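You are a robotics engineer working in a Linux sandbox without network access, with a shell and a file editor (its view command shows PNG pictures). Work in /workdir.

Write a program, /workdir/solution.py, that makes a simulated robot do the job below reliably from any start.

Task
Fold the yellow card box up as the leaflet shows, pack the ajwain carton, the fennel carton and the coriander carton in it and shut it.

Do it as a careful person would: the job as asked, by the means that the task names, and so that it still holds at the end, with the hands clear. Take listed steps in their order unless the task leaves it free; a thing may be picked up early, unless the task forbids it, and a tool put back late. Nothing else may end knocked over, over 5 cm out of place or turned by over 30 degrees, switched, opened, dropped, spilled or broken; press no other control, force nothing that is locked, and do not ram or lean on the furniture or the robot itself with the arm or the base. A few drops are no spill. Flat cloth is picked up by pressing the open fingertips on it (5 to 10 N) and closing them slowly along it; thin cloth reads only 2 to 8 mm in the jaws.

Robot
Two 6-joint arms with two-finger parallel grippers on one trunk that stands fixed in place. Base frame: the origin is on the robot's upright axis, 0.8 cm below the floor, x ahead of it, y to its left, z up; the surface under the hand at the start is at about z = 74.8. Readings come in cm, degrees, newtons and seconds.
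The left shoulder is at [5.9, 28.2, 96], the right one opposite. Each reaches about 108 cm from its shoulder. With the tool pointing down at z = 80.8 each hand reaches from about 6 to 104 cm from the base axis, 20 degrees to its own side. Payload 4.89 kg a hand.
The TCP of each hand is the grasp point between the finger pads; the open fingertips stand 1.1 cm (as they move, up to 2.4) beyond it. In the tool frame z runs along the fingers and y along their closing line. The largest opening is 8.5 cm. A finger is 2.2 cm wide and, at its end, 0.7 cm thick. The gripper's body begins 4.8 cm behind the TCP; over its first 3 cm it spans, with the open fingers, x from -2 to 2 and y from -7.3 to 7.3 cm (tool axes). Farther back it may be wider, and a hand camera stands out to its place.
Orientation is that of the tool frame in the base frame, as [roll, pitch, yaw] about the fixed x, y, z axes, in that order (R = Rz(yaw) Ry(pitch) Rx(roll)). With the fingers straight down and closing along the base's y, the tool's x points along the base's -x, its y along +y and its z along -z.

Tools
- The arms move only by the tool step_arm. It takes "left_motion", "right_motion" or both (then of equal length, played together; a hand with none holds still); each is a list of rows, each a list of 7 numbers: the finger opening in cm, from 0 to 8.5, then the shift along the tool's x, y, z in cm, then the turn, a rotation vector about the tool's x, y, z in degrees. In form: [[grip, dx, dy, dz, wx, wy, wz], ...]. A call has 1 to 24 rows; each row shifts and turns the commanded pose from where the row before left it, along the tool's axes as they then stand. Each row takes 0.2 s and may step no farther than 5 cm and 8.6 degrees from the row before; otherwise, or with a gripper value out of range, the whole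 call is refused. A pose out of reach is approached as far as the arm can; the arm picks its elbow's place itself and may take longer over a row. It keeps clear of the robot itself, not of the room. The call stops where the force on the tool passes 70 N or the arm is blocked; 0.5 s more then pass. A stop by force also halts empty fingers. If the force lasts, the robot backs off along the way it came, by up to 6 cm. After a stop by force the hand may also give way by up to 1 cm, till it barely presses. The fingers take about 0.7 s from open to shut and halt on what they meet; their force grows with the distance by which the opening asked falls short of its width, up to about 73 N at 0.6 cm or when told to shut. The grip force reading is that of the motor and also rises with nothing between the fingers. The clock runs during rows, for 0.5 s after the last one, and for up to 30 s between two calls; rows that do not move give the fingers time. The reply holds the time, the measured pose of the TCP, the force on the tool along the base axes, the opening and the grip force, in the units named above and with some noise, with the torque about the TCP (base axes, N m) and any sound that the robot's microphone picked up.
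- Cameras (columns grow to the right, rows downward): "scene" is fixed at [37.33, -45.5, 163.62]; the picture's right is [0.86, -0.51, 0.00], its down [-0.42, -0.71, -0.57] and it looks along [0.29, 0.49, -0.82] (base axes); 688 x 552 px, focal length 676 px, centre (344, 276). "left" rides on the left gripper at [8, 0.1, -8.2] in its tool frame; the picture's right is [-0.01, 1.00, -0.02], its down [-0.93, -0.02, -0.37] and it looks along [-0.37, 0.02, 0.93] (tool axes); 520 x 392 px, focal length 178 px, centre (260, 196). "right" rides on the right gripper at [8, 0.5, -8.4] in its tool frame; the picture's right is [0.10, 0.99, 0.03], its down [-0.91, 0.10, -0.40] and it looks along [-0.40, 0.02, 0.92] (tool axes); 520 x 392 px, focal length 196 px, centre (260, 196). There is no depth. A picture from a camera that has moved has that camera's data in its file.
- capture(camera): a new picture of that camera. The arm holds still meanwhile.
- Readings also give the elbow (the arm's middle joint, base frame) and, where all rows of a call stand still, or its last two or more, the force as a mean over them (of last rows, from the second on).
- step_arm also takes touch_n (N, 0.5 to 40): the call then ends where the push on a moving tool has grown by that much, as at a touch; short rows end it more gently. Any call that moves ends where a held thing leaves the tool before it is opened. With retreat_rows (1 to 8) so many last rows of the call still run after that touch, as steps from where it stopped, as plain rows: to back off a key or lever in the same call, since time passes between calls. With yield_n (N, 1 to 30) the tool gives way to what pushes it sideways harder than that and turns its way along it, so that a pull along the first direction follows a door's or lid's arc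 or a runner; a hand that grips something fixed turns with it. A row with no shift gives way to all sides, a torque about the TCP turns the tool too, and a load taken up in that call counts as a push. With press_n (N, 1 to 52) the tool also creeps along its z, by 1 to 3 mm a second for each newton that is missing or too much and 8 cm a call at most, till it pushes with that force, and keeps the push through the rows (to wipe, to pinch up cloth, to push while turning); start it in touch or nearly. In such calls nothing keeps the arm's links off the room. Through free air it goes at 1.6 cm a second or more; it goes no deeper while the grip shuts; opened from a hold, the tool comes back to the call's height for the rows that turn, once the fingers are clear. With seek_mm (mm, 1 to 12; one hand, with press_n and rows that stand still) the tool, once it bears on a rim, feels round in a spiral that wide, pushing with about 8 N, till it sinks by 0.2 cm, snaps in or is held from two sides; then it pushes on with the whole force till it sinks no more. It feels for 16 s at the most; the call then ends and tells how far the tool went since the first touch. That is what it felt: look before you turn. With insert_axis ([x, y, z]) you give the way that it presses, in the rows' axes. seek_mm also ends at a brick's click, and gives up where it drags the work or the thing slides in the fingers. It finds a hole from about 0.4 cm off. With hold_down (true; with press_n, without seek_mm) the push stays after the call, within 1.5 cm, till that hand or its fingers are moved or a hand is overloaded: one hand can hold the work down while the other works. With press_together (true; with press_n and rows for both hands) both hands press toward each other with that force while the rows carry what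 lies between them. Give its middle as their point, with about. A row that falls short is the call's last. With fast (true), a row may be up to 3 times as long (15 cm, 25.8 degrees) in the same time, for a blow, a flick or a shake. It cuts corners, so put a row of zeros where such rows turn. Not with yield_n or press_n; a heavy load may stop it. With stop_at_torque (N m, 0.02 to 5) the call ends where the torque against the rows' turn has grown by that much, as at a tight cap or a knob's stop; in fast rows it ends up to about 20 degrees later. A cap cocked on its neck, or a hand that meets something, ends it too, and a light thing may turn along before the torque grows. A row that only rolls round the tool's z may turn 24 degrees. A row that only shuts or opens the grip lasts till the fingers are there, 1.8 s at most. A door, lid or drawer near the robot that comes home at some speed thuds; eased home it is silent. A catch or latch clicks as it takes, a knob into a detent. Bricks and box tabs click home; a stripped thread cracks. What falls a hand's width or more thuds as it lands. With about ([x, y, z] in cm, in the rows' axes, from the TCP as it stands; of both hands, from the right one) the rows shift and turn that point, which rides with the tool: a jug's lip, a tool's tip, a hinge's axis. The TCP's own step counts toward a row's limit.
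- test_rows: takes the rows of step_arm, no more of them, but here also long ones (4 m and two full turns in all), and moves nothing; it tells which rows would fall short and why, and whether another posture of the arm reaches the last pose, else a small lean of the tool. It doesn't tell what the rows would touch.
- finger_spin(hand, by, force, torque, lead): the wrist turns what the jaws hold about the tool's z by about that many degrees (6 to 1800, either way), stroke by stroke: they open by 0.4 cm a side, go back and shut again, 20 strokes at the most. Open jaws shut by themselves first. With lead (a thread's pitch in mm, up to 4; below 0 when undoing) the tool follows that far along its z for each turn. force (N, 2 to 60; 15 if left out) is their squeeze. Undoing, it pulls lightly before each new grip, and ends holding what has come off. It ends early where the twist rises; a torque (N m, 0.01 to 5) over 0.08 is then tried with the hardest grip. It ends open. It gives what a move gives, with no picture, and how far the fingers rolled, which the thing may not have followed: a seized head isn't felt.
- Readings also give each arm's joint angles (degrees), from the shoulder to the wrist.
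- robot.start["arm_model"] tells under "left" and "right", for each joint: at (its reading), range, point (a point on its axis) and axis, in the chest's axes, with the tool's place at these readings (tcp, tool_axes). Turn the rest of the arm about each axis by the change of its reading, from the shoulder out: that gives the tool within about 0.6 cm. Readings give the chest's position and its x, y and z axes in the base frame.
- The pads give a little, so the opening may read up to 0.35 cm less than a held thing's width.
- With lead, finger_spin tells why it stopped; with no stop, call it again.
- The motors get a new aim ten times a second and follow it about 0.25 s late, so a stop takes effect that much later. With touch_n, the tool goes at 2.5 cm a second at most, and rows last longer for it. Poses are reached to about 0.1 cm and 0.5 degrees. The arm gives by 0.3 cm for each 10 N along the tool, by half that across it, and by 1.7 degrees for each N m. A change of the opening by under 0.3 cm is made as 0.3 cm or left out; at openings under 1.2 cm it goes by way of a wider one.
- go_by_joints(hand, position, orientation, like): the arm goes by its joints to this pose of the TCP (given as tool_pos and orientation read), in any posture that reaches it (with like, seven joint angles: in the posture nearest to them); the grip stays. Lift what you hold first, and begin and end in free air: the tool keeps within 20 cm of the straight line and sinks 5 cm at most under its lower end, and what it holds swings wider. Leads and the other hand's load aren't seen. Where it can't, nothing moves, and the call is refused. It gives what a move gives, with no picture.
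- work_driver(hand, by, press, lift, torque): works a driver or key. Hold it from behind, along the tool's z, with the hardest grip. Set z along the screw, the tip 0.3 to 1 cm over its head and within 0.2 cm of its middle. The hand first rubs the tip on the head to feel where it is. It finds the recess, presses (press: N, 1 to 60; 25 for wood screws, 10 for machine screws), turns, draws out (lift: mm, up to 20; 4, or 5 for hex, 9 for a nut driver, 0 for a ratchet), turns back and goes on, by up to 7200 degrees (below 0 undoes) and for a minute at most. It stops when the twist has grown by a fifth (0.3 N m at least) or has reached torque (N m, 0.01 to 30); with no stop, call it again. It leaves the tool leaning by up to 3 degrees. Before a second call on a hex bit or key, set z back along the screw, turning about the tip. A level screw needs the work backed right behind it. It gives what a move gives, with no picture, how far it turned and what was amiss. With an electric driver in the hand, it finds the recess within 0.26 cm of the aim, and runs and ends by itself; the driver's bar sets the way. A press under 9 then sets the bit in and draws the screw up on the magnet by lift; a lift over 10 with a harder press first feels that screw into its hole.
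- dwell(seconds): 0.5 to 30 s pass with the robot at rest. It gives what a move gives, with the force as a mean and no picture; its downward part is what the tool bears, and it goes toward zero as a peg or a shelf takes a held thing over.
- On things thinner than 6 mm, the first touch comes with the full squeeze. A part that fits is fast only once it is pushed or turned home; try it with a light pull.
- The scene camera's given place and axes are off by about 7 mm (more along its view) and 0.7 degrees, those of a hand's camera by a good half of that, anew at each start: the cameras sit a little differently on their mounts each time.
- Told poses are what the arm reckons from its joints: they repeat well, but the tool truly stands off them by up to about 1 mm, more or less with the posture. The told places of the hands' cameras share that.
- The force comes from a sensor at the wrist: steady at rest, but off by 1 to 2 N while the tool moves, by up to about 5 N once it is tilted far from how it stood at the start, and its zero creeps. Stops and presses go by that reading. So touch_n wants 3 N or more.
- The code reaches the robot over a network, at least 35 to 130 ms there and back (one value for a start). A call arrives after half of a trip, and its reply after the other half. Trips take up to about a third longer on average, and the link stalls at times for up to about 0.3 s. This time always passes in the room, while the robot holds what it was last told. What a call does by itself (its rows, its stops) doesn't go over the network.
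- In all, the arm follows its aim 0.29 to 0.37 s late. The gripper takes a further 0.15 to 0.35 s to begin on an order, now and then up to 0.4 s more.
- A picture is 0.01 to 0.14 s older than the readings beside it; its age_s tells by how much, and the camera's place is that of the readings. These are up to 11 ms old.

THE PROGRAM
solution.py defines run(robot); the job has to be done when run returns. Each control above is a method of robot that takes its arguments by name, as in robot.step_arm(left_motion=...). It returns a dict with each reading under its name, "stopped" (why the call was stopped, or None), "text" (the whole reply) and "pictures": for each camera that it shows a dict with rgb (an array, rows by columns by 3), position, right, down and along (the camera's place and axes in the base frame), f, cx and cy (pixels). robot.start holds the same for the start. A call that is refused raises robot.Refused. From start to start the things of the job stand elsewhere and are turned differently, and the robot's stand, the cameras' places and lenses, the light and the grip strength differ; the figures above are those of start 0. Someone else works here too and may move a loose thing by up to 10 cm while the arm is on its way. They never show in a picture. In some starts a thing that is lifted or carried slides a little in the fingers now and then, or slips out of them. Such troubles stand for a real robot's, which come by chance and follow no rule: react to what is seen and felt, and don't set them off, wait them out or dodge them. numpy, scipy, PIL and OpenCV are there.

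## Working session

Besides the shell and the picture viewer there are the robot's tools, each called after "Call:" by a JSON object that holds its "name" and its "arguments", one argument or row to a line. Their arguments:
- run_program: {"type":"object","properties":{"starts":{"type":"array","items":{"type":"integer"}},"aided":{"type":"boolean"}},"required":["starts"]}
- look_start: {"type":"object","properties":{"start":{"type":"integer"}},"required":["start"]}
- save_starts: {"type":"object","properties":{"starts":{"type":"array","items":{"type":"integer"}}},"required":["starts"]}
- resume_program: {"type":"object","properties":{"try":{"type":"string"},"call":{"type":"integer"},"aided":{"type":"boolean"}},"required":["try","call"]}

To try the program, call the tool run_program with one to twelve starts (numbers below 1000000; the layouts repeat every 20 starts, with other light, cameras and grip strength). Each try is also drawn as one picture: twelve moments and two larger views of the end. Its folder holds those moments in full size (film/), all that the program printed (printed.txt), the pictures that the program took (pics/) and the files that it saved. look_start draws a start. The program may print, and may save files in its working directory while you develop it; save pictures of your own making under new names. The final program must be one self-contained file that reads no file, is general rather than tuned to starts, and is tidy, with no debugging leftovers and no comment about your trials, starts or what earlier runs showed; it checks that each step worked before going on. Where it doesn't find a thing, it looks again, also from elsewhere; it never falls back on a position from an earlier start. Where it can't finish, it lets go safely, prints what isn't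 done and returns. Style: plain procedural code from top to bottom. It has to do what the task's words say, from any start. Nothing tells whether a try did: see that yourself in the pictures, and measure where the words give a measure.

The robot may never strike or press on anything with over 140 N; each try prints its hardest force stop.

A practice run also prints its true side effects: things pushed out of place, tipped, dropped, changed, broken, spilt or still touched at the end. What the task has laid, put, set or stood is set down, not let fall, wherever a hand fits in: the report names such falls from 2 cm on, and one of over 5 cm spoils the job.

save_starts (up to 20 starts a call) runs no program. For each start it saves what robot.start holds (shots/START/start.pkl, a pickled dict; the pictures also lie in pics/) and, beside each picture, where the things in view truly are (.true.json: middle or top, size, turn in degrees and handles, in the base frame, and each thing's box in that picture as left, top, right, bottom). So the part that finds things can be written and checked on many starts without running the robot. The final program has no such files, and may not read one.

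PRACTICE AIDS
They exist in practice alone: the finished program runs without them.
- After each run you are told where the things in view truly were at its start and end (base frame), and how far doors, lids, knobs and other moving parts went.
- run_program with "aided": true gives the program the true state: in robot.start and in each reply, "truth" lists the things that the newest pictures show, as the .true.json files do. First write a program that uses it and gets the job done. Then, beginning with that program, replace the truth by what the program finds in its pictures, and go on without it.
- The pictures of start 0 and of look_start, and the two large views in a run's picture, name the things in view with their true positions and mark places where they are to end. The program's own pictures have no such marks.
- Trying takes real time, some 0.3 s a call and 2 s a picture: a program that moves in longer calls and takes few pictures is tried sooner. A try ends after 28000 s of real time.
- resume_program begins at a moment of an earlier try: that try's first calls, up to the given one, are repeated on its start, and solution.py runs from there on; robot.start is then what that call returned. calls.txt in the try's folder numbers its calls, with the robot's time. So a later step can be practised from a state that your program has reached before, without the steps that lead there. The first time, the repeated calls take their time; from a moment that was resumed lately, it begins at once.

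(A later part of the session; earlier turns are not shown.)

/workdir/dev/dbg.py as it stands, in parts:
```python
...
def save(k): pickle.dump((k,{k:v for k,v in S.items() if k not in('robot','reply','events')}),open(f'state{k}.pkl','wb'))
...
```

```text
truly, at the end (base frame, cm): yellow card box inside top [62.8, 19.3, 73.4], turned 2.0 degrees; yellow card box back wall middle [62.5, 27.9, 75.7], turned to 87.4 degrees (shut 90.0, open 0.0); yellow card box lid middle [62.8, 19.8, 78.0], turned to 92.9 degrees (shut 90.0, open 0.0); yellow card box left lid wing middle [54.1, 19.2, 76.2], turned to 89.4 degrees (shut 90.0, open 0.0); yellow card box left side middle [53.7, 18.8, 75.7], turned to 90.0 degrees (shut 90.0, open 0.0); yellow card box right side middle [72.0, 19.5, 75.7], turned to 90.0 degrees (shut 90.0, open 0.0); yellow card box wall top middle [63.2, 10.8, 78.1], turned to 88.6 degrees (shut 90.0, open 0.0); yellow card box lid flap middle [63.1, 11.6, 76.0], turned to 86.7 degrees (shut 90.0, open 0.0); yellow card box inner wall middle [63.1, 11.1, 75.7], turned to 90.5 degrees (shut 90.0, open 0.0); yellow card box front wall middle [63.2, 10.4, 75.7], turned to 89.4 degrees (shut 90.0, open 0.0); leaflet middle [96.0, 45.1, 86.4], turned -81.0 degrees
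truly, parts that move: yellow card box left side turns from 90 (shut) to 0 (open) degrees: 0 at the start, 0 to 134.6 on the way, 90 at the end; yellow card box left back ear turns from 90 (shut) to 0 (open) degrees: 0 at the start, -0.8 to 136.4 on the way, 89.4 at the end; yellow card box left front ear turns from 90 (shut) to 0 (open) degrees: -0 at the start, -0.8 to 134.9 on the way, 89.6 at the end; yellow card box back wall turns from 90 (shut) to 0 (open) degrees: -0 at the start, -0.2 to 90.5 on the way, 87.4 at the end; yellow card box front wall turns from 90 (shut) to 0 (open) degrees: -0 at the start, -0 to 95.8 on the way, 89.4 at the end; yellow card box wall top turns from 90 (shut) to 0 (open) degrees: -0 at the start, -0 to 98.2 on the way, 88.6 at the end; yellow card box inner wall turns from 90 (shut) to 0 (open) degrees: 0 at the start, -1.5 to 99.2 on the way, 90.5 at the end; yellow card box left lid wing turns from 90 (shut) to 0 (open) degrees: 0 at the start, 0 to 151.9 on the way, 89.4 at the end
The box is folded, packed and shut.

start 186: the program ran to its end; ended at 712 s after 392 calls; force stops 0; side effects: none; picture: runs/079_start186/film.png
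truly, at the start (base frame, cm): yellow card box middle [66.5, 5.5, 74.7], turned -4.0 degrees; ajwain carton middle [66.1, -24.1, 75.7], turned -17.0 degrees; yellow card box inside top [66.6, 5.7, 74.9], turned -4.0 degrees; fennel carton middle [48.3, -14.8, 75.7], turned -10.0 degrees; coriander carton middle [76.2, -17.1, 75.7], turned 58.0 degrees; yellow card box back wall middle [67.4, 16.6, 74.7], turned to -0.0 degrees (shut 90.0, open 0.0); yellow card box left back ear middle [55.9, 17.4, 74.7], turned to 0.0 degrees (shut 90.0, open 0.0); yellow card box lid middle [68.2, 27.1, 74.7], turned to 0.0 degrees (shut 90.0, open 0.0); yellow card box left side middle [55.0, 6.4, 74.7], turned to 0.0 degrees (shut 90.0, open 0.0); yellow card box left lid wing middle [57.7, 28.2, 74.7], turned to 0.0 degrees (shut 90.0, open 0.0); yellow card box right back ear middle [78.9, 15.6, 74.7], turned to 0.0 degrees (shut 90.0, open 0.0); yellow card box right lid wing middle [78.7, 26.6, 74.7], turned to 0.0 degrees (shut 90.0, open 0.0); yellow card box right side middle [78.1, 4.6, 74.7], turned to 0.0 degrees (shut 90.0, open 0.0); yellow card box lid flap middle [69.0, 37.2, 74.7], turned to 0.0 degrees (shut 90.0, open 0.0); yellow card box front wall middle [65.7, -5.5, 74.7], turned to -0.0 degrees (shut 90.0, open 0.0); yellow card box left front ear middle [54.2, -4.8, 74.7], turned to -0.0 degrees (shut 90.0, open 0.0)
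truly, at the end (base frame, cm): yellow card box inside top [65.1, 7.3, 74.9], turned 2.0 degrees; yellow card box back wall middle [64.8, 15.9, 77.1], turned to 87.3 degrees (shut 90.0, open 0.0); yellow card box lid middle [65.0, 7.8, 79.6], turned to 92.3 degrees (shut 90.0, open 0.0); yellow card box left lid wing middle [56.3, 7.2, 77.7], turned to 89.8 degrees (shut 90.0, open 0.0); yellow card box left side middle [55.9, 6.8, 77.1], turned to 90.1 degrees (shut 90.0, open 0.0)
truly, parts that move: yellow card box back wall turns from 90 (shut) to 0 (open) degrees: -0 at the start, -0.2 to 90.5 on the way, 87.3 at the end; yellow card box left back ear turns from 90 (shut) to 0 (open) degrees: 0 at the start, -5.2 to 136.9 on the way, 89.4 at the end; yellow card box lid turns from 90 (shut) to 0 (open) degrees: 0 at the start, -1.2 to 92.3 on the way, 92.3 at the end; yellow card box left side turns from 90 (shut) to 0 (open) degrees: 0 at the start, 0 to 137 on the way, 90.1 at the end; yellow card box left lid wing turns from 90 (shut) to 0 (open) degrees: 0 at the start, 0 to 151.9 on the way, 89.8 at the end; yellow card box right back ear turns from 90 (shut) to 0 (open) degrees: 0 at the start, -1.6 to 136.6 on the way, 89.4 at the end; yellow card box right lid wing turns from 90 (shut) to 0 (open) degrees: 0 at the start, 0 to 152.2 on the way, 89 at the end; yellow card box right side turns from 90 (shut) to 0 (open) degrees: 0 at the start, 0 to 135.1 on the way, 89.9 at the end
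The box is folded, packed and shut.

start 193: the program ran to its end; ended at 698 s after 388 calls; force stops 0; side effects: none; picture: runs/079_start193/film.png
truly, at the start (base frame, cm): yellow card box middle [60.9, 25.9, 74.3], turned -24.0 degrees; ajwain carton middle [84.9, -6.6, 75.3], turned 125.0 degrees; yellow card box inside top [60.9, 26.0, 74.4], turned -24.0 degrees; fennel carton middle [62.5, -9.9, 75.3], turned 26.0 degrees; coriander carton middle [71.0, 3.5, 75.3], turned -126.0 degrees; yellow card box back wall middle [65.3, 36.0, 74.3], turned to -0.0 degrees (shut 90.0, open 0.0); yellow card box left back ear middle [54.8, 40.6, 74.3], turned to 0.0 degrees (shut 90.0, open 0.0); yellow card box left side middle [50.3, 30.6, 74.3], turned to 0.0 degrees (shut 90.0, open 0.0); yellow card box right back ear middle [75.9, 31.3, 74.3], turned to 0.0 degrees (shut 90.0, open 0.0); yellow card box lid middle [69.6, 45.7, 74.3], turned to 0.0 degrees (shut 90.0, open 0.0); yellow card box right side middle [71.4, 21.2, 74.3], turned to 0.0 degrees (shut 90.0, open 0.0); yellow card box left lid wing middle [60.1, 50.2, 74.3], turned to 0.0 degrees (shut 90.0, open 0.0); yellow card box right lid wing middle [79.4, 41.7, 74.3], turned to 0.0 degrees (shut 90.0, open 0.0); yellow card box inner wall middle [54.2, 10.8, 74.3], turned to 0.0 degrees (shut 90.0, open 0.0); yellow card box front wall middle [56.4, 15.7, 74.3], turned to -0.0 degrees (shut 90.0, open 0.0); yellow card box wall top middle [55.3, 13.2, 74.3], turned to -0.0 degrees (shut 90.0, open 0.0)
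truly, at the end (base frame, cm): yellow card box back wall middle [64.0, 26.8, 76.7], turned to 87.2 degrees (shut 90.0, open 0.0); yellow card box lid middle [64.5, 18.7, 79.3], turned to 91.4 degrees (shut 90.0, open 0.0); yellow card box left lid wing middle [55.8, 17.8, 77.4], turned to 89.3 degrees (shut 90.0, open 0.0); yellow card box left side middle [55.4, 17.4, 76.7], turned to 89.9 degrees (shut 90.0, open 0.0); yellow card box right side middle [73.7, 18.6, 76.7], turned to 90.2 degrees (shut 90.0, open 0.0); yellow card box wall top middle [65.1, 9.7, 79.1], turned to 87.8 degrees (shut 90.0, open 0.0); yellow card box lid flap middle [65.0, 10.5, 77.5], turned to 88.0 degrees (shut 90.0, open 0.0); yellow card box inner wall middle [65.1, 10.1, 76.7], turned to 91.3 degrees (shut 90.0, open 0.0); yellow card box front wall middle [65.1, 9.3, 76.7], turned to 89.4 degrees (shut 90.0, open 0.0); leaflet middle [96.3, 38.7, 87.4], turned -76.0 degrees
truly, parts that move: yellow card box back wall turns from 90 (shut) to 0 (open) degrees: -0 at the start, -0.4 to 90.5 on the way, 87.2 at the end; yellow card box left back ear turns from 90 (shut) to 0 (open) degrees: 0 at the start, -4.1 to 135.9 on the way, 89.4 at the end; yellow card box left side turns from 90 (shut) to 0 (open) degrees: 0 at the start, 0 to 136.5 on the way, 89.9 at the end; yellow card box right back ear turns from 90 (shut) to 0 (open) degrees: 0 at the start, -2.7 to 137.2 on the way, 89.4 at the end; yellow card box lid turns from 90 (shut) to 0 (open) degrees: 0 at the start, -1.3 to 91.4 on the way, 91.4 at the end; yellow card box right side turns from 90 (shut) to 0 (open) degrees: 0 at the start, 0 to 135.8 on the way, 90.2 at the end; yellow card box left lid wing turns from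 90 (shut) to 0 (open) degrees: 0 at the start, -0.2 to 151.6 on the way, 89.3 at the end; yellow card box right lid wing turns from 90 (shut) to 0 (open) degrees: 0 at the start, 0 to 151.7 on the way, 88.9 at the end
The box is folded, packed and shut.

start 196: the program ran to its end; ended at 754 s after 430 calls; force stops 0; side effects: none; picture: runs/079_start196/film.png
truly, at the start (base frame, cm): yellow card box middle [78.1, 31.7, 73.9], turned -5.0 degrees; ajwain carton middle [65.8, 4.2, 74.8], turned -170.0 degrees; yellow card box inside top [78.1, 31.9, 74.0], turned -5.0 degrees; fennel carton middle [74.6, -16.0, 74.8], turned 174.0 degrees; coriander carton middle [76.5, 0.6, 74.8], turned -79.0 degrees; yellow card box left side middle [66.6, 32.7, 73.9], turned to 0.0 degrees (shut 90.0, open 0.0); yellow card box left front ear middle [65.6, 21.5, 73.9], turned to -0.0 degrees (shut 90.0, open 0.0); yellow card box left back ear middle [67.6, 43.7, 73.9], turned to 0.0 degrees (shut 90.0, open 0.0); yellow card box front wall middle [77.1, 20.7, 73.9], turned to -0.0 degrees (shut 90.0, open 0.0); yellow card box wall top middle [76.9, 17.9, 73.9], turned to -0.0 degrees (shut 90.0, open 0.0); yellow card box left lid wing middle [69.5, 54.5, 73.9], turned to 0.0 degrees (shut 90.0, open 0.0); yellow card box back wall middle [79.1, 42.7, 73.9], turned to -0.0 degrees (shut 90.0, open 0.0); yellow card box inner wall middle [76.7, 15.3, 73.9], turned to 0.0 degrees (shut 90.0, open 0.0); yellow card box lid middle [80.0, 53.3, 73.9], turned to 0.0 degrees (shut 90.0, open 0.0)
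truly, at the end (base frame, cm): yellow card box back wall middle [68.3, 21.0, 76.3], turned to 87.3 degrees (shut 90.0, open 0.0); yellow card box lid middle [69.5, 13.0, 78.7], turned to 92.4 degrees (shut 90.0, open 0.0); yellow card box left lid wing middle [60.9, 11.5, 76.9], turned to 89.1 degrees (shut 90.0, open 0.0); yellow card box left side middle [60.5, 11.0, 76.3], turned to 89.6 degrees (shut 90.0, open 0.0); yellow card box right side middle [78.7, 13.6, 76.3], turned to 89.5 degrees (shut 90.0, open 0.0)
truly, parts that move: yellow card box left side turns from 90 (shut) to 0 (open) degrees: 0 at the start, 0 to 135.7 on the way, 89.6 at the end; yellow card box left front ear turns from 90 (shut) to 0 (open) degrees: -0 at the start, -2.6 to 137.8 on the way, 89.6 at the end; yellow card box left back ear turns from 90 (shut) to 0 (open) degrees: 0 at the start, -2.6 to 137.1 on the way, 89.4 at the end; yellow card box front wall turns from 90 (shut) to 0 (open) degrees: -0 at the start, -0 to 95.6 on the way, 89.4 at the end; yellow card box wall top turns from 90 (shut) to 0 (open) degrees: -0 at the start, -0 to 98.6 on the way, 87.8 at the end; yellow card box left lid wing turns from 90 (shut) to 0 (open) degrees: 0 at the start, 0 to 151.2 on the way, 89.1 at the end; yellow card box back wall turns from 90 (shut) to 0 (open) degrees: -0 at the start, -0.3 to 90.5 on the way, 87.3 at the end; yellow card box inner wall turns from 90 (shut) to 0 (open) degrees: 0 at the start, 0 to 119.1 on the way, 91.3 at the end
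The box is folded, packed and shut.

start 198: the program ran to its end; ended at 665 s after 345 calls; force stops 0; side effects: none; picture: runs/079_start198/film.png
truly, at the start (base frame, cm): yellow card box middle [73.4, 5.9, 74.7], turned 8.0 degrees; ajwain carton middle [78.1, -23.0, 75.6], turned -96.0 degrees; yellow card box inside top [73.4, 6.0, 74.9], turned 8.0 degrees; fennel carton middle [64.8, -24.6, 75.6], turned 29.0 degrees; coriander carton middle [56.5, -16.8, 75.6], turned 94.0 degrees; yellow card box left lid wing middle [60.0, 26.2, 74.7], turned to 0.0 degrees (shut 90.0, open 0.0); yellow card box left back ear middle [60.5, 15.2, 74.7], turned to 0.0 degrees (shut 90.0, open 0.0); yellow card box left front ear middle [63.5, -6.8, 74.7], turned to -0.0 degrees (shut 90.0, open 0.0); yellow card box inner wall middle [75.7, -10.5, 74.7], turned to 0.0 degrees (shut 90.0, open 0.0); yellow card box lid middle [70.5, 27.3, 74.7], turned to 0.0 degrees (shut 90.0, open 0.0); yellow card box back wall middle [71.9, 16.9, 74.7], turned to -0.0 degrees (shut 90.0, open 0.0); yellow card box wall top middle [75.3, -7.8, 74.7], turned to -0.0 degrees (shut 90.0, open 0.0); yellow card box left side middle [62.0, 4.3, 74.7], turned to 0.0 degrees (shut 90.0, open 0.0); yellow card box lid flap middle [69.1, 37.3, 74.7], turned to 0.0 degrees (shut 90.0, open 0.0); yellow card box front wall middle [75.0, -5.1, 74.7], turned to -0.0 degrees (shut 90.0, open 0.0); yellow card box right lid wing middle [80.9, 29.1, 74.7], turned to 0.0 degrees (shut 90.0, open 0.0)
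truly, at the end (base frame, cm): yellow card box back wall middle [70.6, 14.0, 77.2], turned to 87.3 degrees (shut 90.0, open 0.0); yellow card box lid middle [72.0, 6.1, 79.7], turned to 91.8 degrees (shut 90.0, open 0.0); yellow card box left lid wing middle [63.4, 4.3, 77.8], turned to 89.5 degrees (shut 90.0, open 0.0)
truly, parts that move: yellow card box left lid wing turns from 90 (shut) to 0 (open) degrees: 0 at the start, -0.1 to 151.3 on the way, 89.5 at the end; yellow card box left back ear turns from 90 (shut) to 0 (open) degrees: 0 at the start, -2.8 to 138.5 on the way, 89.4 at the end; yellow card box left front ear turns from 90 (shut) to 0 (open) degrees: -0 at the start, -2.8 to 136.2 on the way, 89.6 at the end; yellow card box inner wall turns from 90 (shut) to 0 (open) degrees: 0 at the start, 0 to 109.3 on the way, 92.1 at the end; yellow card box lid turns from 90 (shut) to 0 (open) degrees: 0 at the start, -2.5 to 91.8 on the way, 91.8 at the end; yellow card box back wall turns from 90 (shut) to 0 (open) degrees: -0 at the start, -0.3 to 90.5 on the way, 87.3 at the end; yellow card box wall top turns from 90 (shut) to 0 (open) degrees: -0 at the start, -0 to 98.6 on the way, 87.1 at the end; yellow card box left side turns from 90 (shut) to 0 (open) degrees: 0 at the start, 0 to 135.9 on the way, 89.8 at the end
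The box is folded, packed and shut.

start 184: the program ran to its end; ended at 692 s after 359 calls; force stops 0; side effects: none; picture: runs/079_start184/film.png
truly, at the start (base frame, cm): yellow card box middle [65.1, 18.0, 74.5], turned 57.0 degrees; ajwain carton middle [53.3, -6.6, 75.6], turned 34.0 degrees; yellow card box inside top [65.0, 18.1, 74.7], turned 57.0 degrees; fennel carton middle [70.8, -9.4, 75.6], turned 157.0 degrees; coriander carton middle [53.0, -27.6, 75.6], turned 162.0 degrees; yellow card box right back ear middle [62.2, 33.7, 74.5], turned to 0.0 degrees (shut 90.0, open 0.0); yellow card box right lid wing middle [52.5, 38.8, 74.5], turned to 0.0 degrees (shut 90.0, open 0.0); yellow card box back wall middle [55.8, 24.1, 74.5], turned to -0.0 degrees (shut 90.0, open 0.0); yellow card box right side middle [71.4, 27.7, 74.5], turned to -0.0 degrees (shut 90.0, open 0.0); yellow card box lid middle [47.0, 29.8, 74.5], turned to -0.0 degrees (shut 90.0, open 0.0); yellow card box left front ear middle [68.3, 2.2, 74.5], turned to -0.0 degrees (shut 90.0, open 0.0); yellow card box left back ear middle [49.6, 14.3, 74.5], turned to 0.0 degrees (shut 90.0, open 0.0); yellow card box right front ear middle [80.8, 21.6, 74.5], turned to -0.0 degrees (shut 90.0, open 0.0); yellow card box lid flap middle [38.5, 35.3, 74.5], turned to -0.0 degrees (shut 90.0, open 0.0); yellow card box left lid wing middle [41.0, 21.1, 74.5], turned to 0.0 degrees (shut 90.0, open 0.0); yellow card box front wall middle [74.4, 12.0, 74.5], turned to -0.0 degrees (shut 90.0, open 0.0)
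truly, at the end (base frame, cm): yellow card box inside top [60.0, 22.4, 74.7], turned 7.0 degrees; yellow card box back wall middle [59.1, 30.9, 77.0], turned to 87.4 degrees (shut 90.0, open 0.0); yellow card box lid middle [60.0, 22.9, 79.2], turned to 93.3 degrees (shut 90.0, open 0.0); yellow card box left lid wing middle [51.3, 21.7, 77.4], turned to 88.8 degrees (shut 90.0, open 0.0); yellow card box left side middle [51.0, 21.2, 77.0], turned to 89.6 degrees (shut 90.0, open 0.0); yellow card box right side middle [69.1, 23.3, 77.0], turned to 90.5 degrees (shut 90.0, open 0.0); yellow card box wall top middle [61.0, 13.9, 79.4], turned to 85.8 degrees (shut 90.0, open 0.0); yellow card box inner wall middle [61.0, 14.3, 77.0], turned to 93.3 degrees (shut 90.0, open 0.0); yellow card box front wall middle [61.1, 13.6, 77.0], turned to 89.4 degrees (shut 90.0, open 0.0)
truly, parts that move: yellow card box right back ear turns from 90 (shut) to 0 (open) degrees: 0 at the start, -2 to 136.3 on the way, 89.4 at the end; yellow card box right lid wing turns from 90 (shut) to 0 (open) degrees: 0 at the start, 0 to 152.5 on the way, 89.3 at the end; yellow card box back wall turns from 90 (shut) to 0 (open) degrees: -0 at the start, -0.3 to 90.5 on the way, 87.4 at the end; yellow card box right side turns from 90 (shut) to 0 (open) degrees: -0 at the start, -0 to 135.4 on the way, 90.5 at the end; yellow card box lid turns from 90 (shut) to 0 (open) degrees: -0 at the start, -1.7 to 93.3 on the way, 93.3 at the end; yellow card box left front ear turns from 90 (shut) to 0 (open) degrees: -0 at the start, -2.1 to 137.1 on the way, 89.6 at the end; yellow card box left back ear turns from 90 (shut) to 0 (open) degrees: 0 at the start, -2.1 to 137 on the way, 89.4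 at the end; yellow card box right front ear turns from 90 (shut) to 0 (open) degrees: -0 at the start, -2.1 to 136.1 on the way, 89.6 at the end
The box is folded, packed and shut.

start 188: the program ran to its end; ended at 672 s after 352 calls; force stops 0; side effects: none; picture: runs/079_start188/film.png
truly, at the start (base frame, cm): yellow card box middle [57.6, 18.3, 73.7], turned 58.0 degrees; ajwain carton middle [72.4, -4.1, 74.8], turned 128.0 degrees; yellow card box inside top [57.5, 18.4, 73.9], turned 58.0 degrees; fennel carton middle [55.9, -20.1, 74.8], turned -97.0 degrees; coriander carton middle [58.6, -6.3, 74.8], turned -120.0 degrees; yellow card box right back ear middle [54.3, 33.9, 73.7], turned to 0.0 degrees (shut 90.0, open 0.0); yellow card box right side middle [63.7, 28.1, 73.7], turned to 0.0 degrees (shut 90.0, open 0.0); yellow card box back wall middle [48.2, 24.1, 73.7], turned to -0.0 degrees (shut 90.0, open 0.0); yellow card box right lid wing middle [44.5, 38.8, 73.7], turned to 0.0 degrees (shut 90.0, open 0.0); yellow card box right front ear middle [73.3, 22.2, 73.7], turned to -0.0 degrees (shut 90.0, open 0.0); yellow card box lid middle [39.2, 29.6, 73.7], turned to -0.0 degrees (shut 90.0, open 0.0); yellow card box front wall middle [67.1, 12.5, 73.7], turned to -0.0 degrees (shut 90.0, open 0.0); leaflet middle [93.5, 34.9, 86.8], turned -89.0 degrees; yellow card box wall top middle [69.4, 11.0, 73.7], turned to -0.0 degrees (shut 90.0, open 0.0); yellow card box inner wall middle [71.7, 9.6, 73.7], turned to -0.0 degrees (shut 90.0, open 0.0); yellow card box left back ear middle [42.2, 14.3, 73.7], turned to 0.0 degrees (shut 90.0, open 0.0)
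truly, at the end (base frame, cm): yellow card box back wall middle [58.7, 30.8, 76.1], turned to 87.2 degrees (shut 90.0, open 0.0); yellow card box lid middle [59.6, 22.8, 78.8], turned to 91.0 degrees (shut 90.0, open 0.0); yellow card box left lid wing middle [51.0, 21.4, 76.9], turned to 89.0 degrees (shut 90.0, open 0.0); yellow card box right side middle [68.8, 23.1, 76.1], turned to 90.1 degrees (shut 90.0, open 0.0); yellow card box left side middle [50.6, 21.0, 76.1], turned to 89.8 degrees (shut 90.0, open 0.0); yellow card box wall top middle [60.7, 13.8, 78.5], turned to 89.1 degrees (shut 90.0, open 0.0); yellow card box lid flap middle [60.6, 14.6, 77.1], turned to 88.2 degrees (shut 90.0, open 0.0); yellow card box front wall middle [60.7, 13.4, 76.1], turned to 89.4 degrees (shut 90.0, open 0.0); leaflet middle [93.5, 34.9, 86.8], turned -89.0 degrees
truly, parts that move: yellow card box right back ear turns from 90 (shut) to 0 (open) degrees: 0 at the start, -1.8 to 138 on the way, 89.4 at the end; yellow card box right side turns from 90 (shut) to 0 (open) degrees: 0 at the start, 0 to 135.2 on the way, 90.1 at the end; yellow card box back wall turns from 90 (shut) to 0 (open) degrees: -0 at the start, -0.2 to 90.5 on the way, 87.2 at the end; yellow card box right lid wing turns from 90 (shut) to 0 (open) degrees: 0 at the start, 0 to 152.3 on the way, 89.3 at the end; yellow card box right front ear turns from 90 (shut) to 0 (open) degrees: -0 at the start, -1.8 to 136.9 on the way, 89.6 at the end; yellow card box lid turns from 90 (shut) to 0 (open) degrees: -0 at the start, -1.3 to 91 on the way, 91 at the end; yellow card box front wall turns from 90 (shut) to 0 (open) degrees: -0 at the start, -0 to 96.9 on the way, 89.4 at the end; yellow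 card box wall top turns from 90 (shut) to 0 (open) degrees: -0 at the start, -0 to 98.7 on the way, 89.1 at the end
The box is folded, packed and shut.

start 189: the program ran to its end; ended at 706 s after 391 calls; force stops 0; side effects: none; picture: runs/079_start189/film.png
truly, at the start (base frame, cm): yellow card box middle [74.2, 10.8, 73.7], turned -10.0 degrees; ajwain carton middle [58.4, -15.4, 74.6], turned -170.0 degrees; yellow card box inside top [74.2, 11.0, 73.9], turned -10.0 degrees; fennel carton middle [83.8, -26.9, 74.6], turned -15.0 degrees; coriander carton middle [66.8, -30.4, 74.6], turned 61.0 degrees; yellow card box left side middle [62.8, 12.8, 73.7], turned to 0.0 degrees (shut 90.0, open 0.0); yellow card box left back ear middle [64.8, 23.7, 73.7], turned to 0.0 degrees (shut 90.0, open 0.0); yellow card box left front ear middle [60.9, 1.8, 73.7], turned to -0.0 degrees (shut 90.0, open 0.0); yellow card box back wall middle [76.1, 21.7, 73.7], turned to -0.0 degrees (shut 90.0, open 0.0); yellow card box front wall middle [72.3, -0.1, 73.7], turned to -0.0 degrees (shut 90.0, open 0.0); yellow card box inner wall middle [71.3, -5.4, 73.7], turned to 0.0 degrees (shut 90.0, open 0.0); yellow card box left lid wing middle [67.6, 34.3, 73.7], turned to 0.0 degrees (shut 90.0, open 0.0); yellow card box wall top middle [71.8, -2.8, 73.7], turned to -0.0 degrees (shut 90.0, open 0.0); yellow card box lid middle [78.0, 32.1, 73.7], turned to 0.0 degrees (shut 90.0, open 0.0); yellow card box right side middle [85.6, 8.8, 73.7], turned to 0.0 degrees (shut 90.0, open 0.0); yellow card box right back ear middle [87.5, 19.6, 73.7], turned to 0.0 degrees (shut 90.0, open 0.0)
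truly, at the end (base frame, cm): yellow card box wall top middle [71.2, -8.3, 78.5], turned to 88.0 degrees (shut 90.0, open 0.0); yellow card box left back ear middle [62.8, 7.5, 76.1], turned to 89.4 degrees (shut 90.0, open 0.0); yellow card box back wall middle [69.1, 8.7, 76.1], turned to 87.3 degrees (shut 90.0, open 0.0); yellow card box front wall middle [71.2, -8.6, 76.1], turned to 89.4 degrees (shut 90.0, open 0.0); yellow card box lid flap middle [71.1, -7.5, 76.8], turned to 87.6 degrees (shut 90.0, open 0.0); yellow card box inner wall middle [71.1, -7.9, 76.2], turned to 91.1 degrees (shut 90.0, open 0.0)
truly, parts that move: yellow card box left side turns from 90 (shut) to 0 (open) degrees: 0 at the start, 0 to 136.1 on the way, 90.4 at the end; yellow card box left back ear turns from 90 (shut) to 0 (open) degrees: 0 at the start, -3.3 to 138 on the way, 89.4 at the end; yellow card box left front ear turns from 90 (shut) to 0 (open) degrees: -0 at the start, -3.3 to 137.4 on the way, 89.6 at the end; yellow card box back wall turns from 90 (shut) to 0 (open) degrees: -0 at the start, -0.2 to 90.5 on the way, 87.3 at the end; yellow card box front wall turns from 90 (shut) to 0 (open) degrees: -0 at the start, -0 to 96.8 on the way, 89.4 at the end; yellow card box inner wall turns from 90 (shut) to 0 (open) degrees: 0 at the start, 0 to 109.6 on the way, 91.1 at the end; yellow card box left lid wing turns from 90 (shut) to 0 (open) degrees: 0 at the start, -0.1 to 152 on the way, 88.4 at the end; yellow card box wall top turns from 90 (shut) to 0 (open) degrees: -0 at the start, -0 to 98.3 on the way, 88 at the end
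The box is folded, packed and shut.

start 191: the program ran to its end; ended at 819 s after 425 calls; force stops 0; side effects: none; picture: runs/079_start191/film.png
truly, at the start (base frame, cm): yellow card box middle [60.5, 13.1, 74.9], turned -177.0 degrees; ajwain carton middle [77.3, -26.3, 76.0], turned 26.0 degrees; yellow card box inside top [60.5, 12.9, 75.1], turned -177.0 degrees; fennel carton middle [56.8, -31.1, 76.0], turned -112.0 degrees; coriander carton middle [41.3, -34.1, 76.0], turned -66.0 degrees; yellow card box lid flap middle [62.4, -18.6, 74.9], turned to 0.0 degrees (shut 90.0, open 0.0); yellow card box right side middle [48.9, 12.4, 74.9], turned to 0.0 degrees (shut 90.0, open 0.0); yellow card box right lid wing middle [51.3, -9.5, 74.9], turned to 0.0 degrees (shut 90.0, open 0.0); yellow card box back wall middle [61.2, 2.0, 74.9], turned to -0.0 degrees (shut 90.0, open 0.0); yellow card box right back ear middle [49.6, 1.4, 74.9], turned to 0.0 degrees (shut 90.0, open 0.0); yellow card box lid middle [61.8, -8.5, 74.9], turned to 0.0 degrees (shut 90.0, open 0.0); yellow card box front wall middle [59.8, 24.1, 74.9], turned to -0.0 degrees (shut 90.0, open 0.0); yellow card box right front ear middle [48.3, 23.6, 74.9], turned to -0.0 degrees (shut 90.0, open 0.0); yellow card box wall top middle [59.7, 26.8, 74.9], turned to -0.0 degrees (shut 90.0, open 0.0); yellow card box left side middle [72.0, 13.8, 74.9], turned to 0.0 degrees (shut 90.0, open 0.0); yellow card box inner wall middle [59.5, 29.5, 74.9], turned to 0.0 degrees (shut 90.0, open 0.0)
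truly, at the end (base frame, cm): yellow card box back wall middle [58.4, 27.0, 77.3], turned to 87.3 degrees (shut 90.0, open 0.0); yellow card box lid middle [58.7, 18.9, 79.7], turned to 92.8 degrees (shut 90.0, open 0.0); yellow card box left lid wing middle [50.0, 18.3, 77.9], turned to 89.1 degrees (shut 90.0, open 0.0); yellow card box left side middle [49.5, 17.9, 77.3], turned to 89.9 degrees (shut 90.0, open 0.0); yellow card box right side middle [67.8, 18.5, 77.3], turned to 90.3 degrees (shut 90.0, open 0.0); yellow card box wall top middle [59.0, 9.9, 79.7], turned to 90.7 degrees (shut 90.0, open 0.0); yellow card box lid flap middle [58.9, 10.7, 77.7], turned to 86.8 degrees (shut 90.0, open 0.0); yellow card box inner wall middle [59.0, 10.3, 77.4], turned to 88.5 degrees (shut 90.0, open 0.0); yellow card box front wall middle [59.0, 9.6, 77.3], turned to 89.4 degrees (shut 90.0, open 0.0)
truly, parts that move: yellow card box lid flap turns from 90 (shut) to 0 (open) degrees: 0 at the start, -32.2 to 107.4 on the way, 86.8 at the end; yellow card box right side turns from 90 (shut) to 0 (open) degrees: 0 at the start, -0.2 to 135.5 on the way, 90.3 at the end; yellow card box right lid wing turns from 90 (shut) to 0 (open) degrees: 0 at the start, 0 to 152.3 on the way, 89.5 at the end; yellow card box back wall turns from 90 (shut) to 0 (open) degrees: -0 at the start, -0.2 to 90.5 on the way, 87.3 at the end; yellow card box right back ear turns from 90 (shut) to 0 (open) degrees: 0 at the start, -2.3 to 137.5 on the way, 89.4 at the end; yellow card box lid turns from 90 (shut) to 0 (open) degrees: 0 at the start, -1.5 to 92.8 on the way, 92.8 at the end; yellow card box front wall turns from 90 (shut) to 0 (open) degrees: -0 at the start, -0 to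 96.6 on the way, 89.4 at the end; yellow card box right front ear turns from 90 (shut) to 0 (open) degrees: -0 at the start, -2.3 to 136.4 on the way, 89.6 at the end
The box is folded, packed and shut.
```

```bash
cd /workdir && for d in runs/079_*; do echo "$d: $(cat $d/printed.txt | tr '\n' '|')"; done; ls runs/079_start182 runs/079_start182/film; ls runs/079_start182/pics | grep png | tr '\n' ' '; tail -n 60 runs/079_start182/calls.txt | cut -c1-110
```

```text
runs/079_start180: The box is folded, packed and shut.|
runs/079_start181: The box is folded, packed and shut.|
runs/079_start182: The box is folded, packed and shut.|
runs/079_start184: The box is folded, packed and shut.|
runs/079_start185: The box is folded, packed and shut.|
runs/079_start186: The box is folded, packed and shut.|
runs/079_start188: The box is folded, packed and shut.|
runs/079_start189: The box is folded, packed and shut.|
runs/079_start191: The box is folded, packed and shut.|
runs/079_start193: The box is folded, packed and shut.|
runs/079_start196: The box is folded, packed and shut.|
runs/079_start198: The box is folded, packed and shut.|
runs/079_start182:
calls.txt
film
film.png
pics
printed.txt
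solution.py

runs/079_start182/film:
00_0s.png
01_24s.png
02_48s.png
03_88s.png
04_116s.png
05_147s.png
06_190s.png
07_242s.png
08_300s.png
09_429s.png
10_539s.png
11_662s.png
000_left.png 000_right.png 000_scene.png 003_left.png 004_right.png 008_left.png 009_right.png 016_left.png 017_right.png 021_right.png 024_right.png 038_right.png 043_right.png 048_right.png 051_left.png 052_right.png 056_right.png 059_right.png 070_right.png 075_right.png 080_right.png 083_left.png 084_right.png 088_left.png 089_right.png 092_left.png 094_right.png 097_left.png 098_right.png 104_left.png 113_left.png 120_left.png 129_left.png 137_left.png 143_left.png 150_left.png 156_left.png 162_right.png 163_left.png 168_right.png 174_right.png 180_right.png 194_right.png 195_left.png 227_right.png 228_left.png 234_left.png 254_left.png 262_left.png 269_left.png 278_left.png 281_right.png 284_right.png 300_right.png 305_right.png 308_left.png 309_right.png 313_right.png 316_right.png 319_right.png 329_right.png 335_right.png 338_left.png 339_right.png 346_right.png 349_right.png 357_right.png 362_right.png 365_left.png 366_right.png 369_right.png 370_left.png 394_left.png 395_right.png 292 545.7 s step_arm
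293 546.8 s dwell
294 546.9 s capture
295 547.1 s capture
296 550.0 s step_arm
297 551.8 s step_arm
298 554.1 s step_arm
299 557.5 s step_arm
300 561.0 s step_arm
301 562.1 s dwell
302 562.2 s capture
303 564.9 s step_arm
304 566.0 s dwell
305 566.1 s capture
306 567.9 s step_arm
307 569.5 s step_arm
308 571.0 s step_arm
309 572.5 s dwell
310 574.3 s step_arm
311 575.4 s dwell
312 575.5 s capture
313 580.7 s step_arm
314 584.7 s step_arm
315 587.2 s step_arm
316 588.4 s dwell
317 588.5 s capture
318 591.6 s step_arm
319 592.7 s dwell
320 592.8 s capture
321 592.9 s capture
322 596.0 s step_arm
323 597.1 s dwell
324 597.2 s capture
325 597.3 s capture
326 602.8 s step_arm
327 606.1 s step_arm
328 609.0 s step_arm
329 611.1 s step_arm
330 615.3 s step_arm
331 617.6 s step_arm
332 620.5 s step_arm
333 621.7 s step_arm
334 622.8 s dwell
335 625.4 s step_arm
336 626.5 s dwell
337 627.4 s step_arm
338 628.4 s step_arm
339 629.3 s step_arm
340 630.4 s step_arm
341 631.8 s step_arm
342 638.4 s dwell
343 642.1 s step_arm
344 647.7 s dwell
345 651.1 s step_arm
346 652.2 s dwell
347 652.3 s capture
348 652.4 s capture
349 657.3 s step_arm
350 659.0 s step_arm
351 662.3 s step_arm
```

View /workdir/runs/079_start182/film.png

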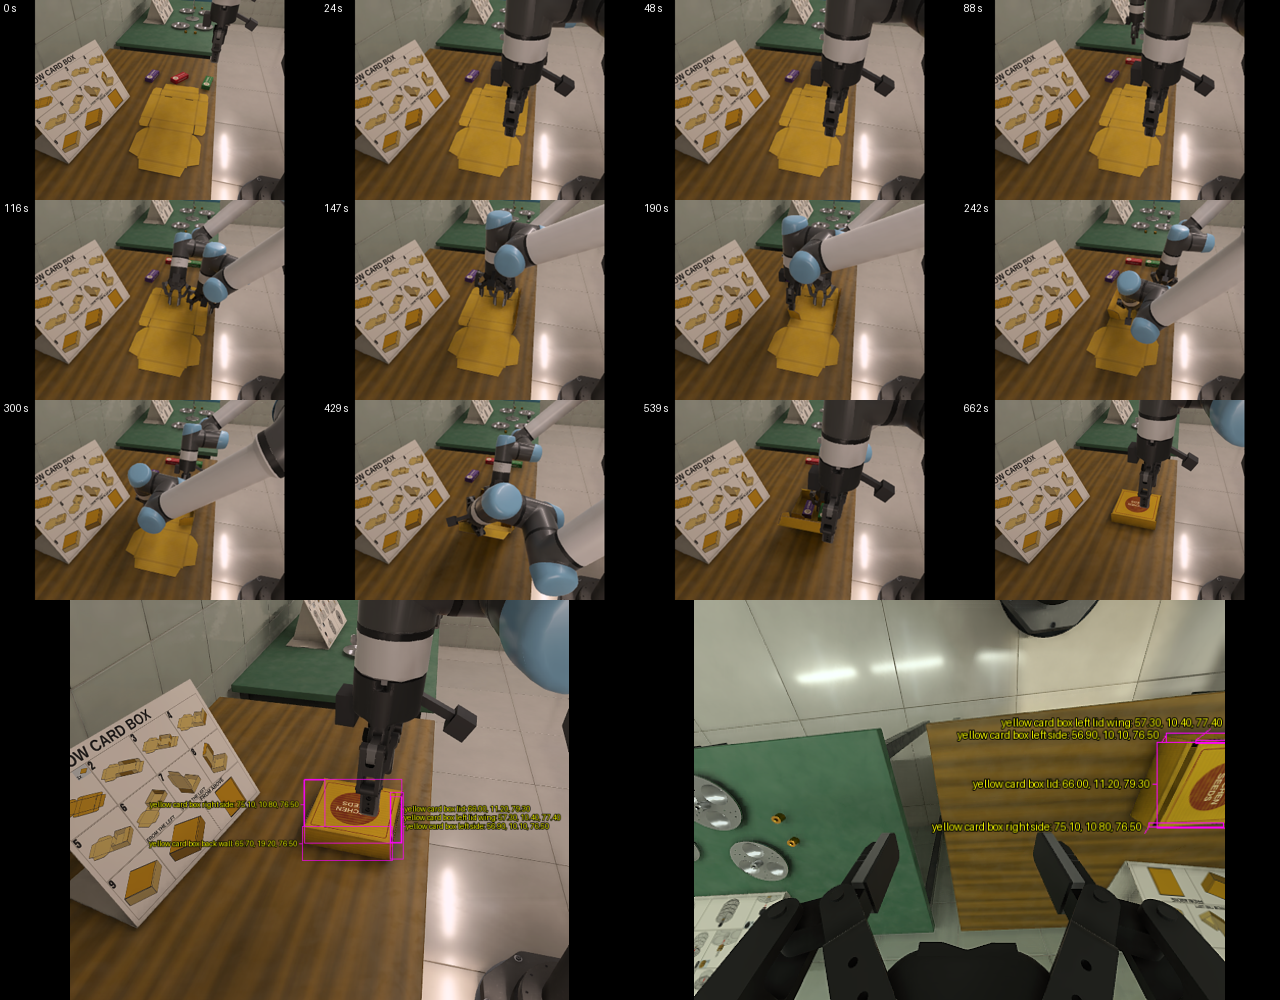

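```bash
cd /workdir && python3 - <<'E'
import glob
from PIL import Image, ImageDraw
ds=sorted(glob.glob('runs/079_*'))
W,H=330,249
M=Image.new('RGB',(W*6,H*4))
for i,d in enumerate(ds):
    R=sorted(glob.glob(d+'/pics/*_right.png'))
    for k,f in enumerate((R[-2],R[-1])):
        im=Image.open(f).convert('RGB').crop((60,0,460,302)).resize((W,H),Image.LANCZOS)
        ImageDraw.Draw(im).text((4,4),d[-3:]+' '+f.split('/')[-1],fill=(0,255,255))
        M.paste(im,(((i%3)*2+k)*W,(i//3)*H))
M.save('v/check079.png')
E
```

```text
(no output)
```

View /workdir/v/check079.png

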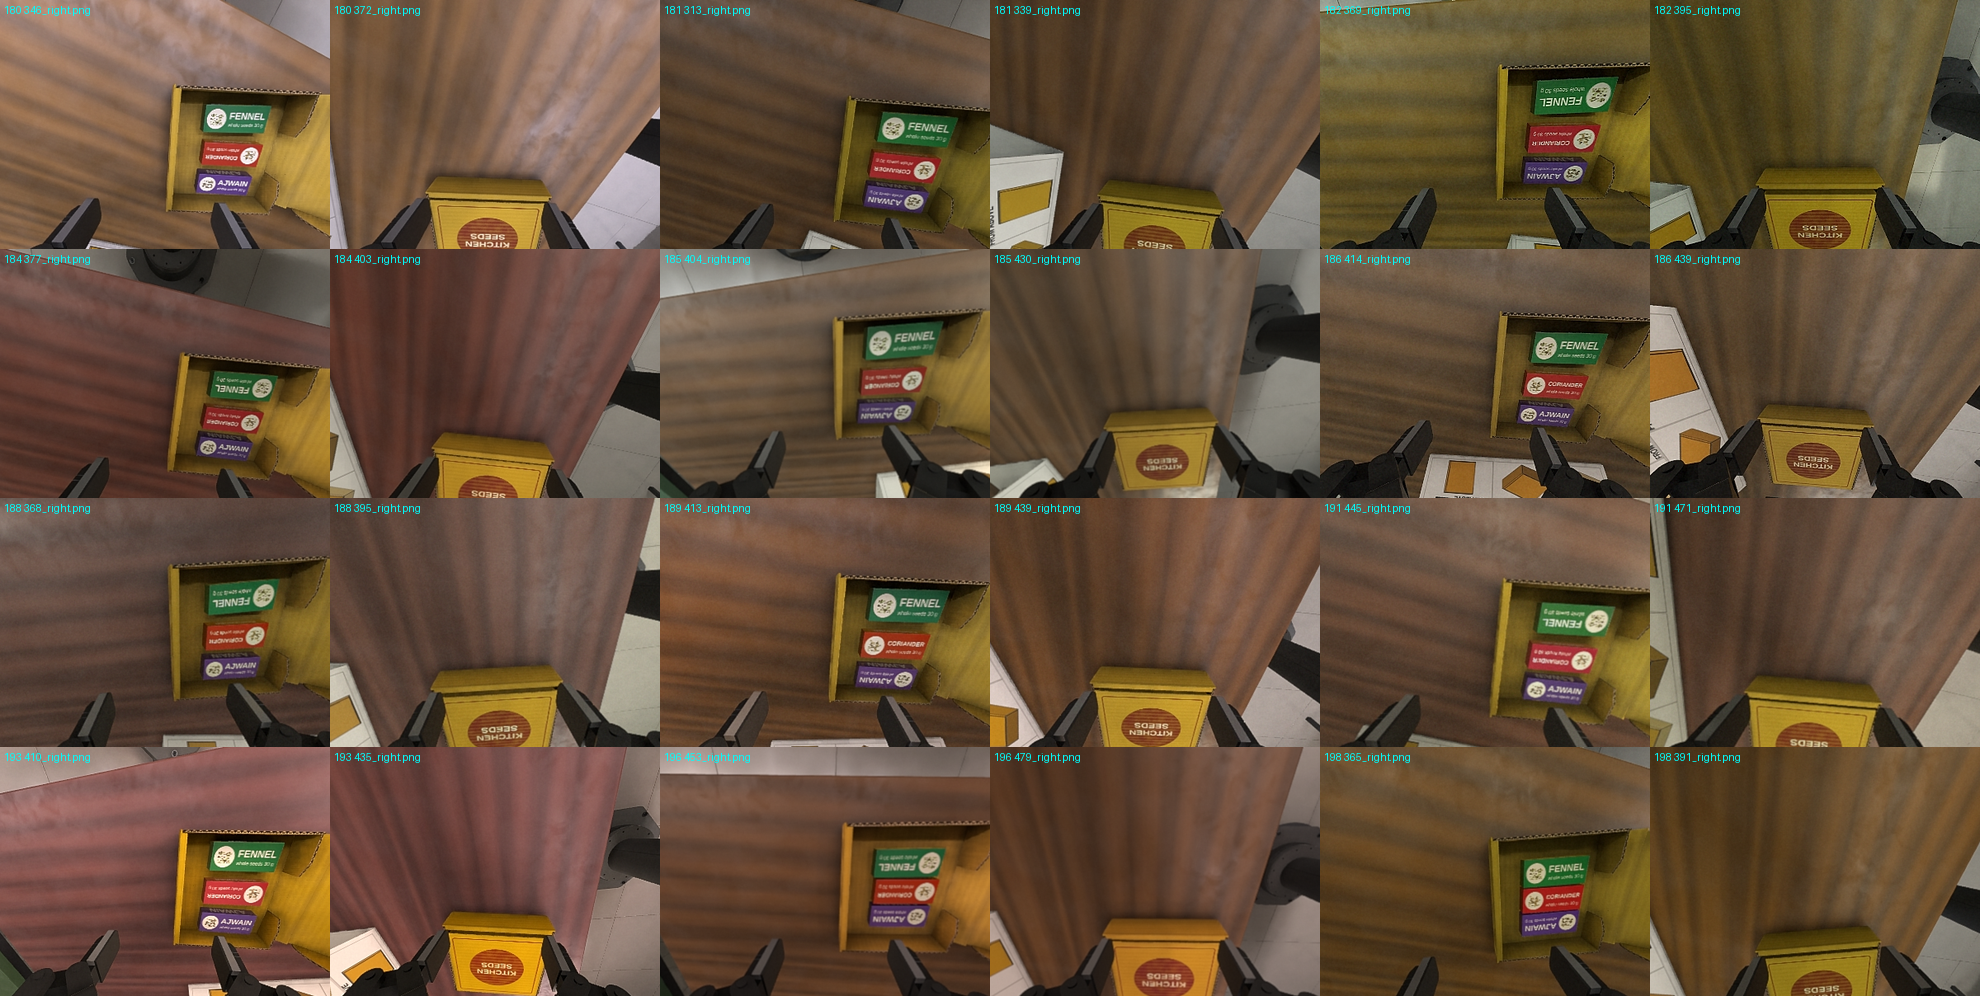

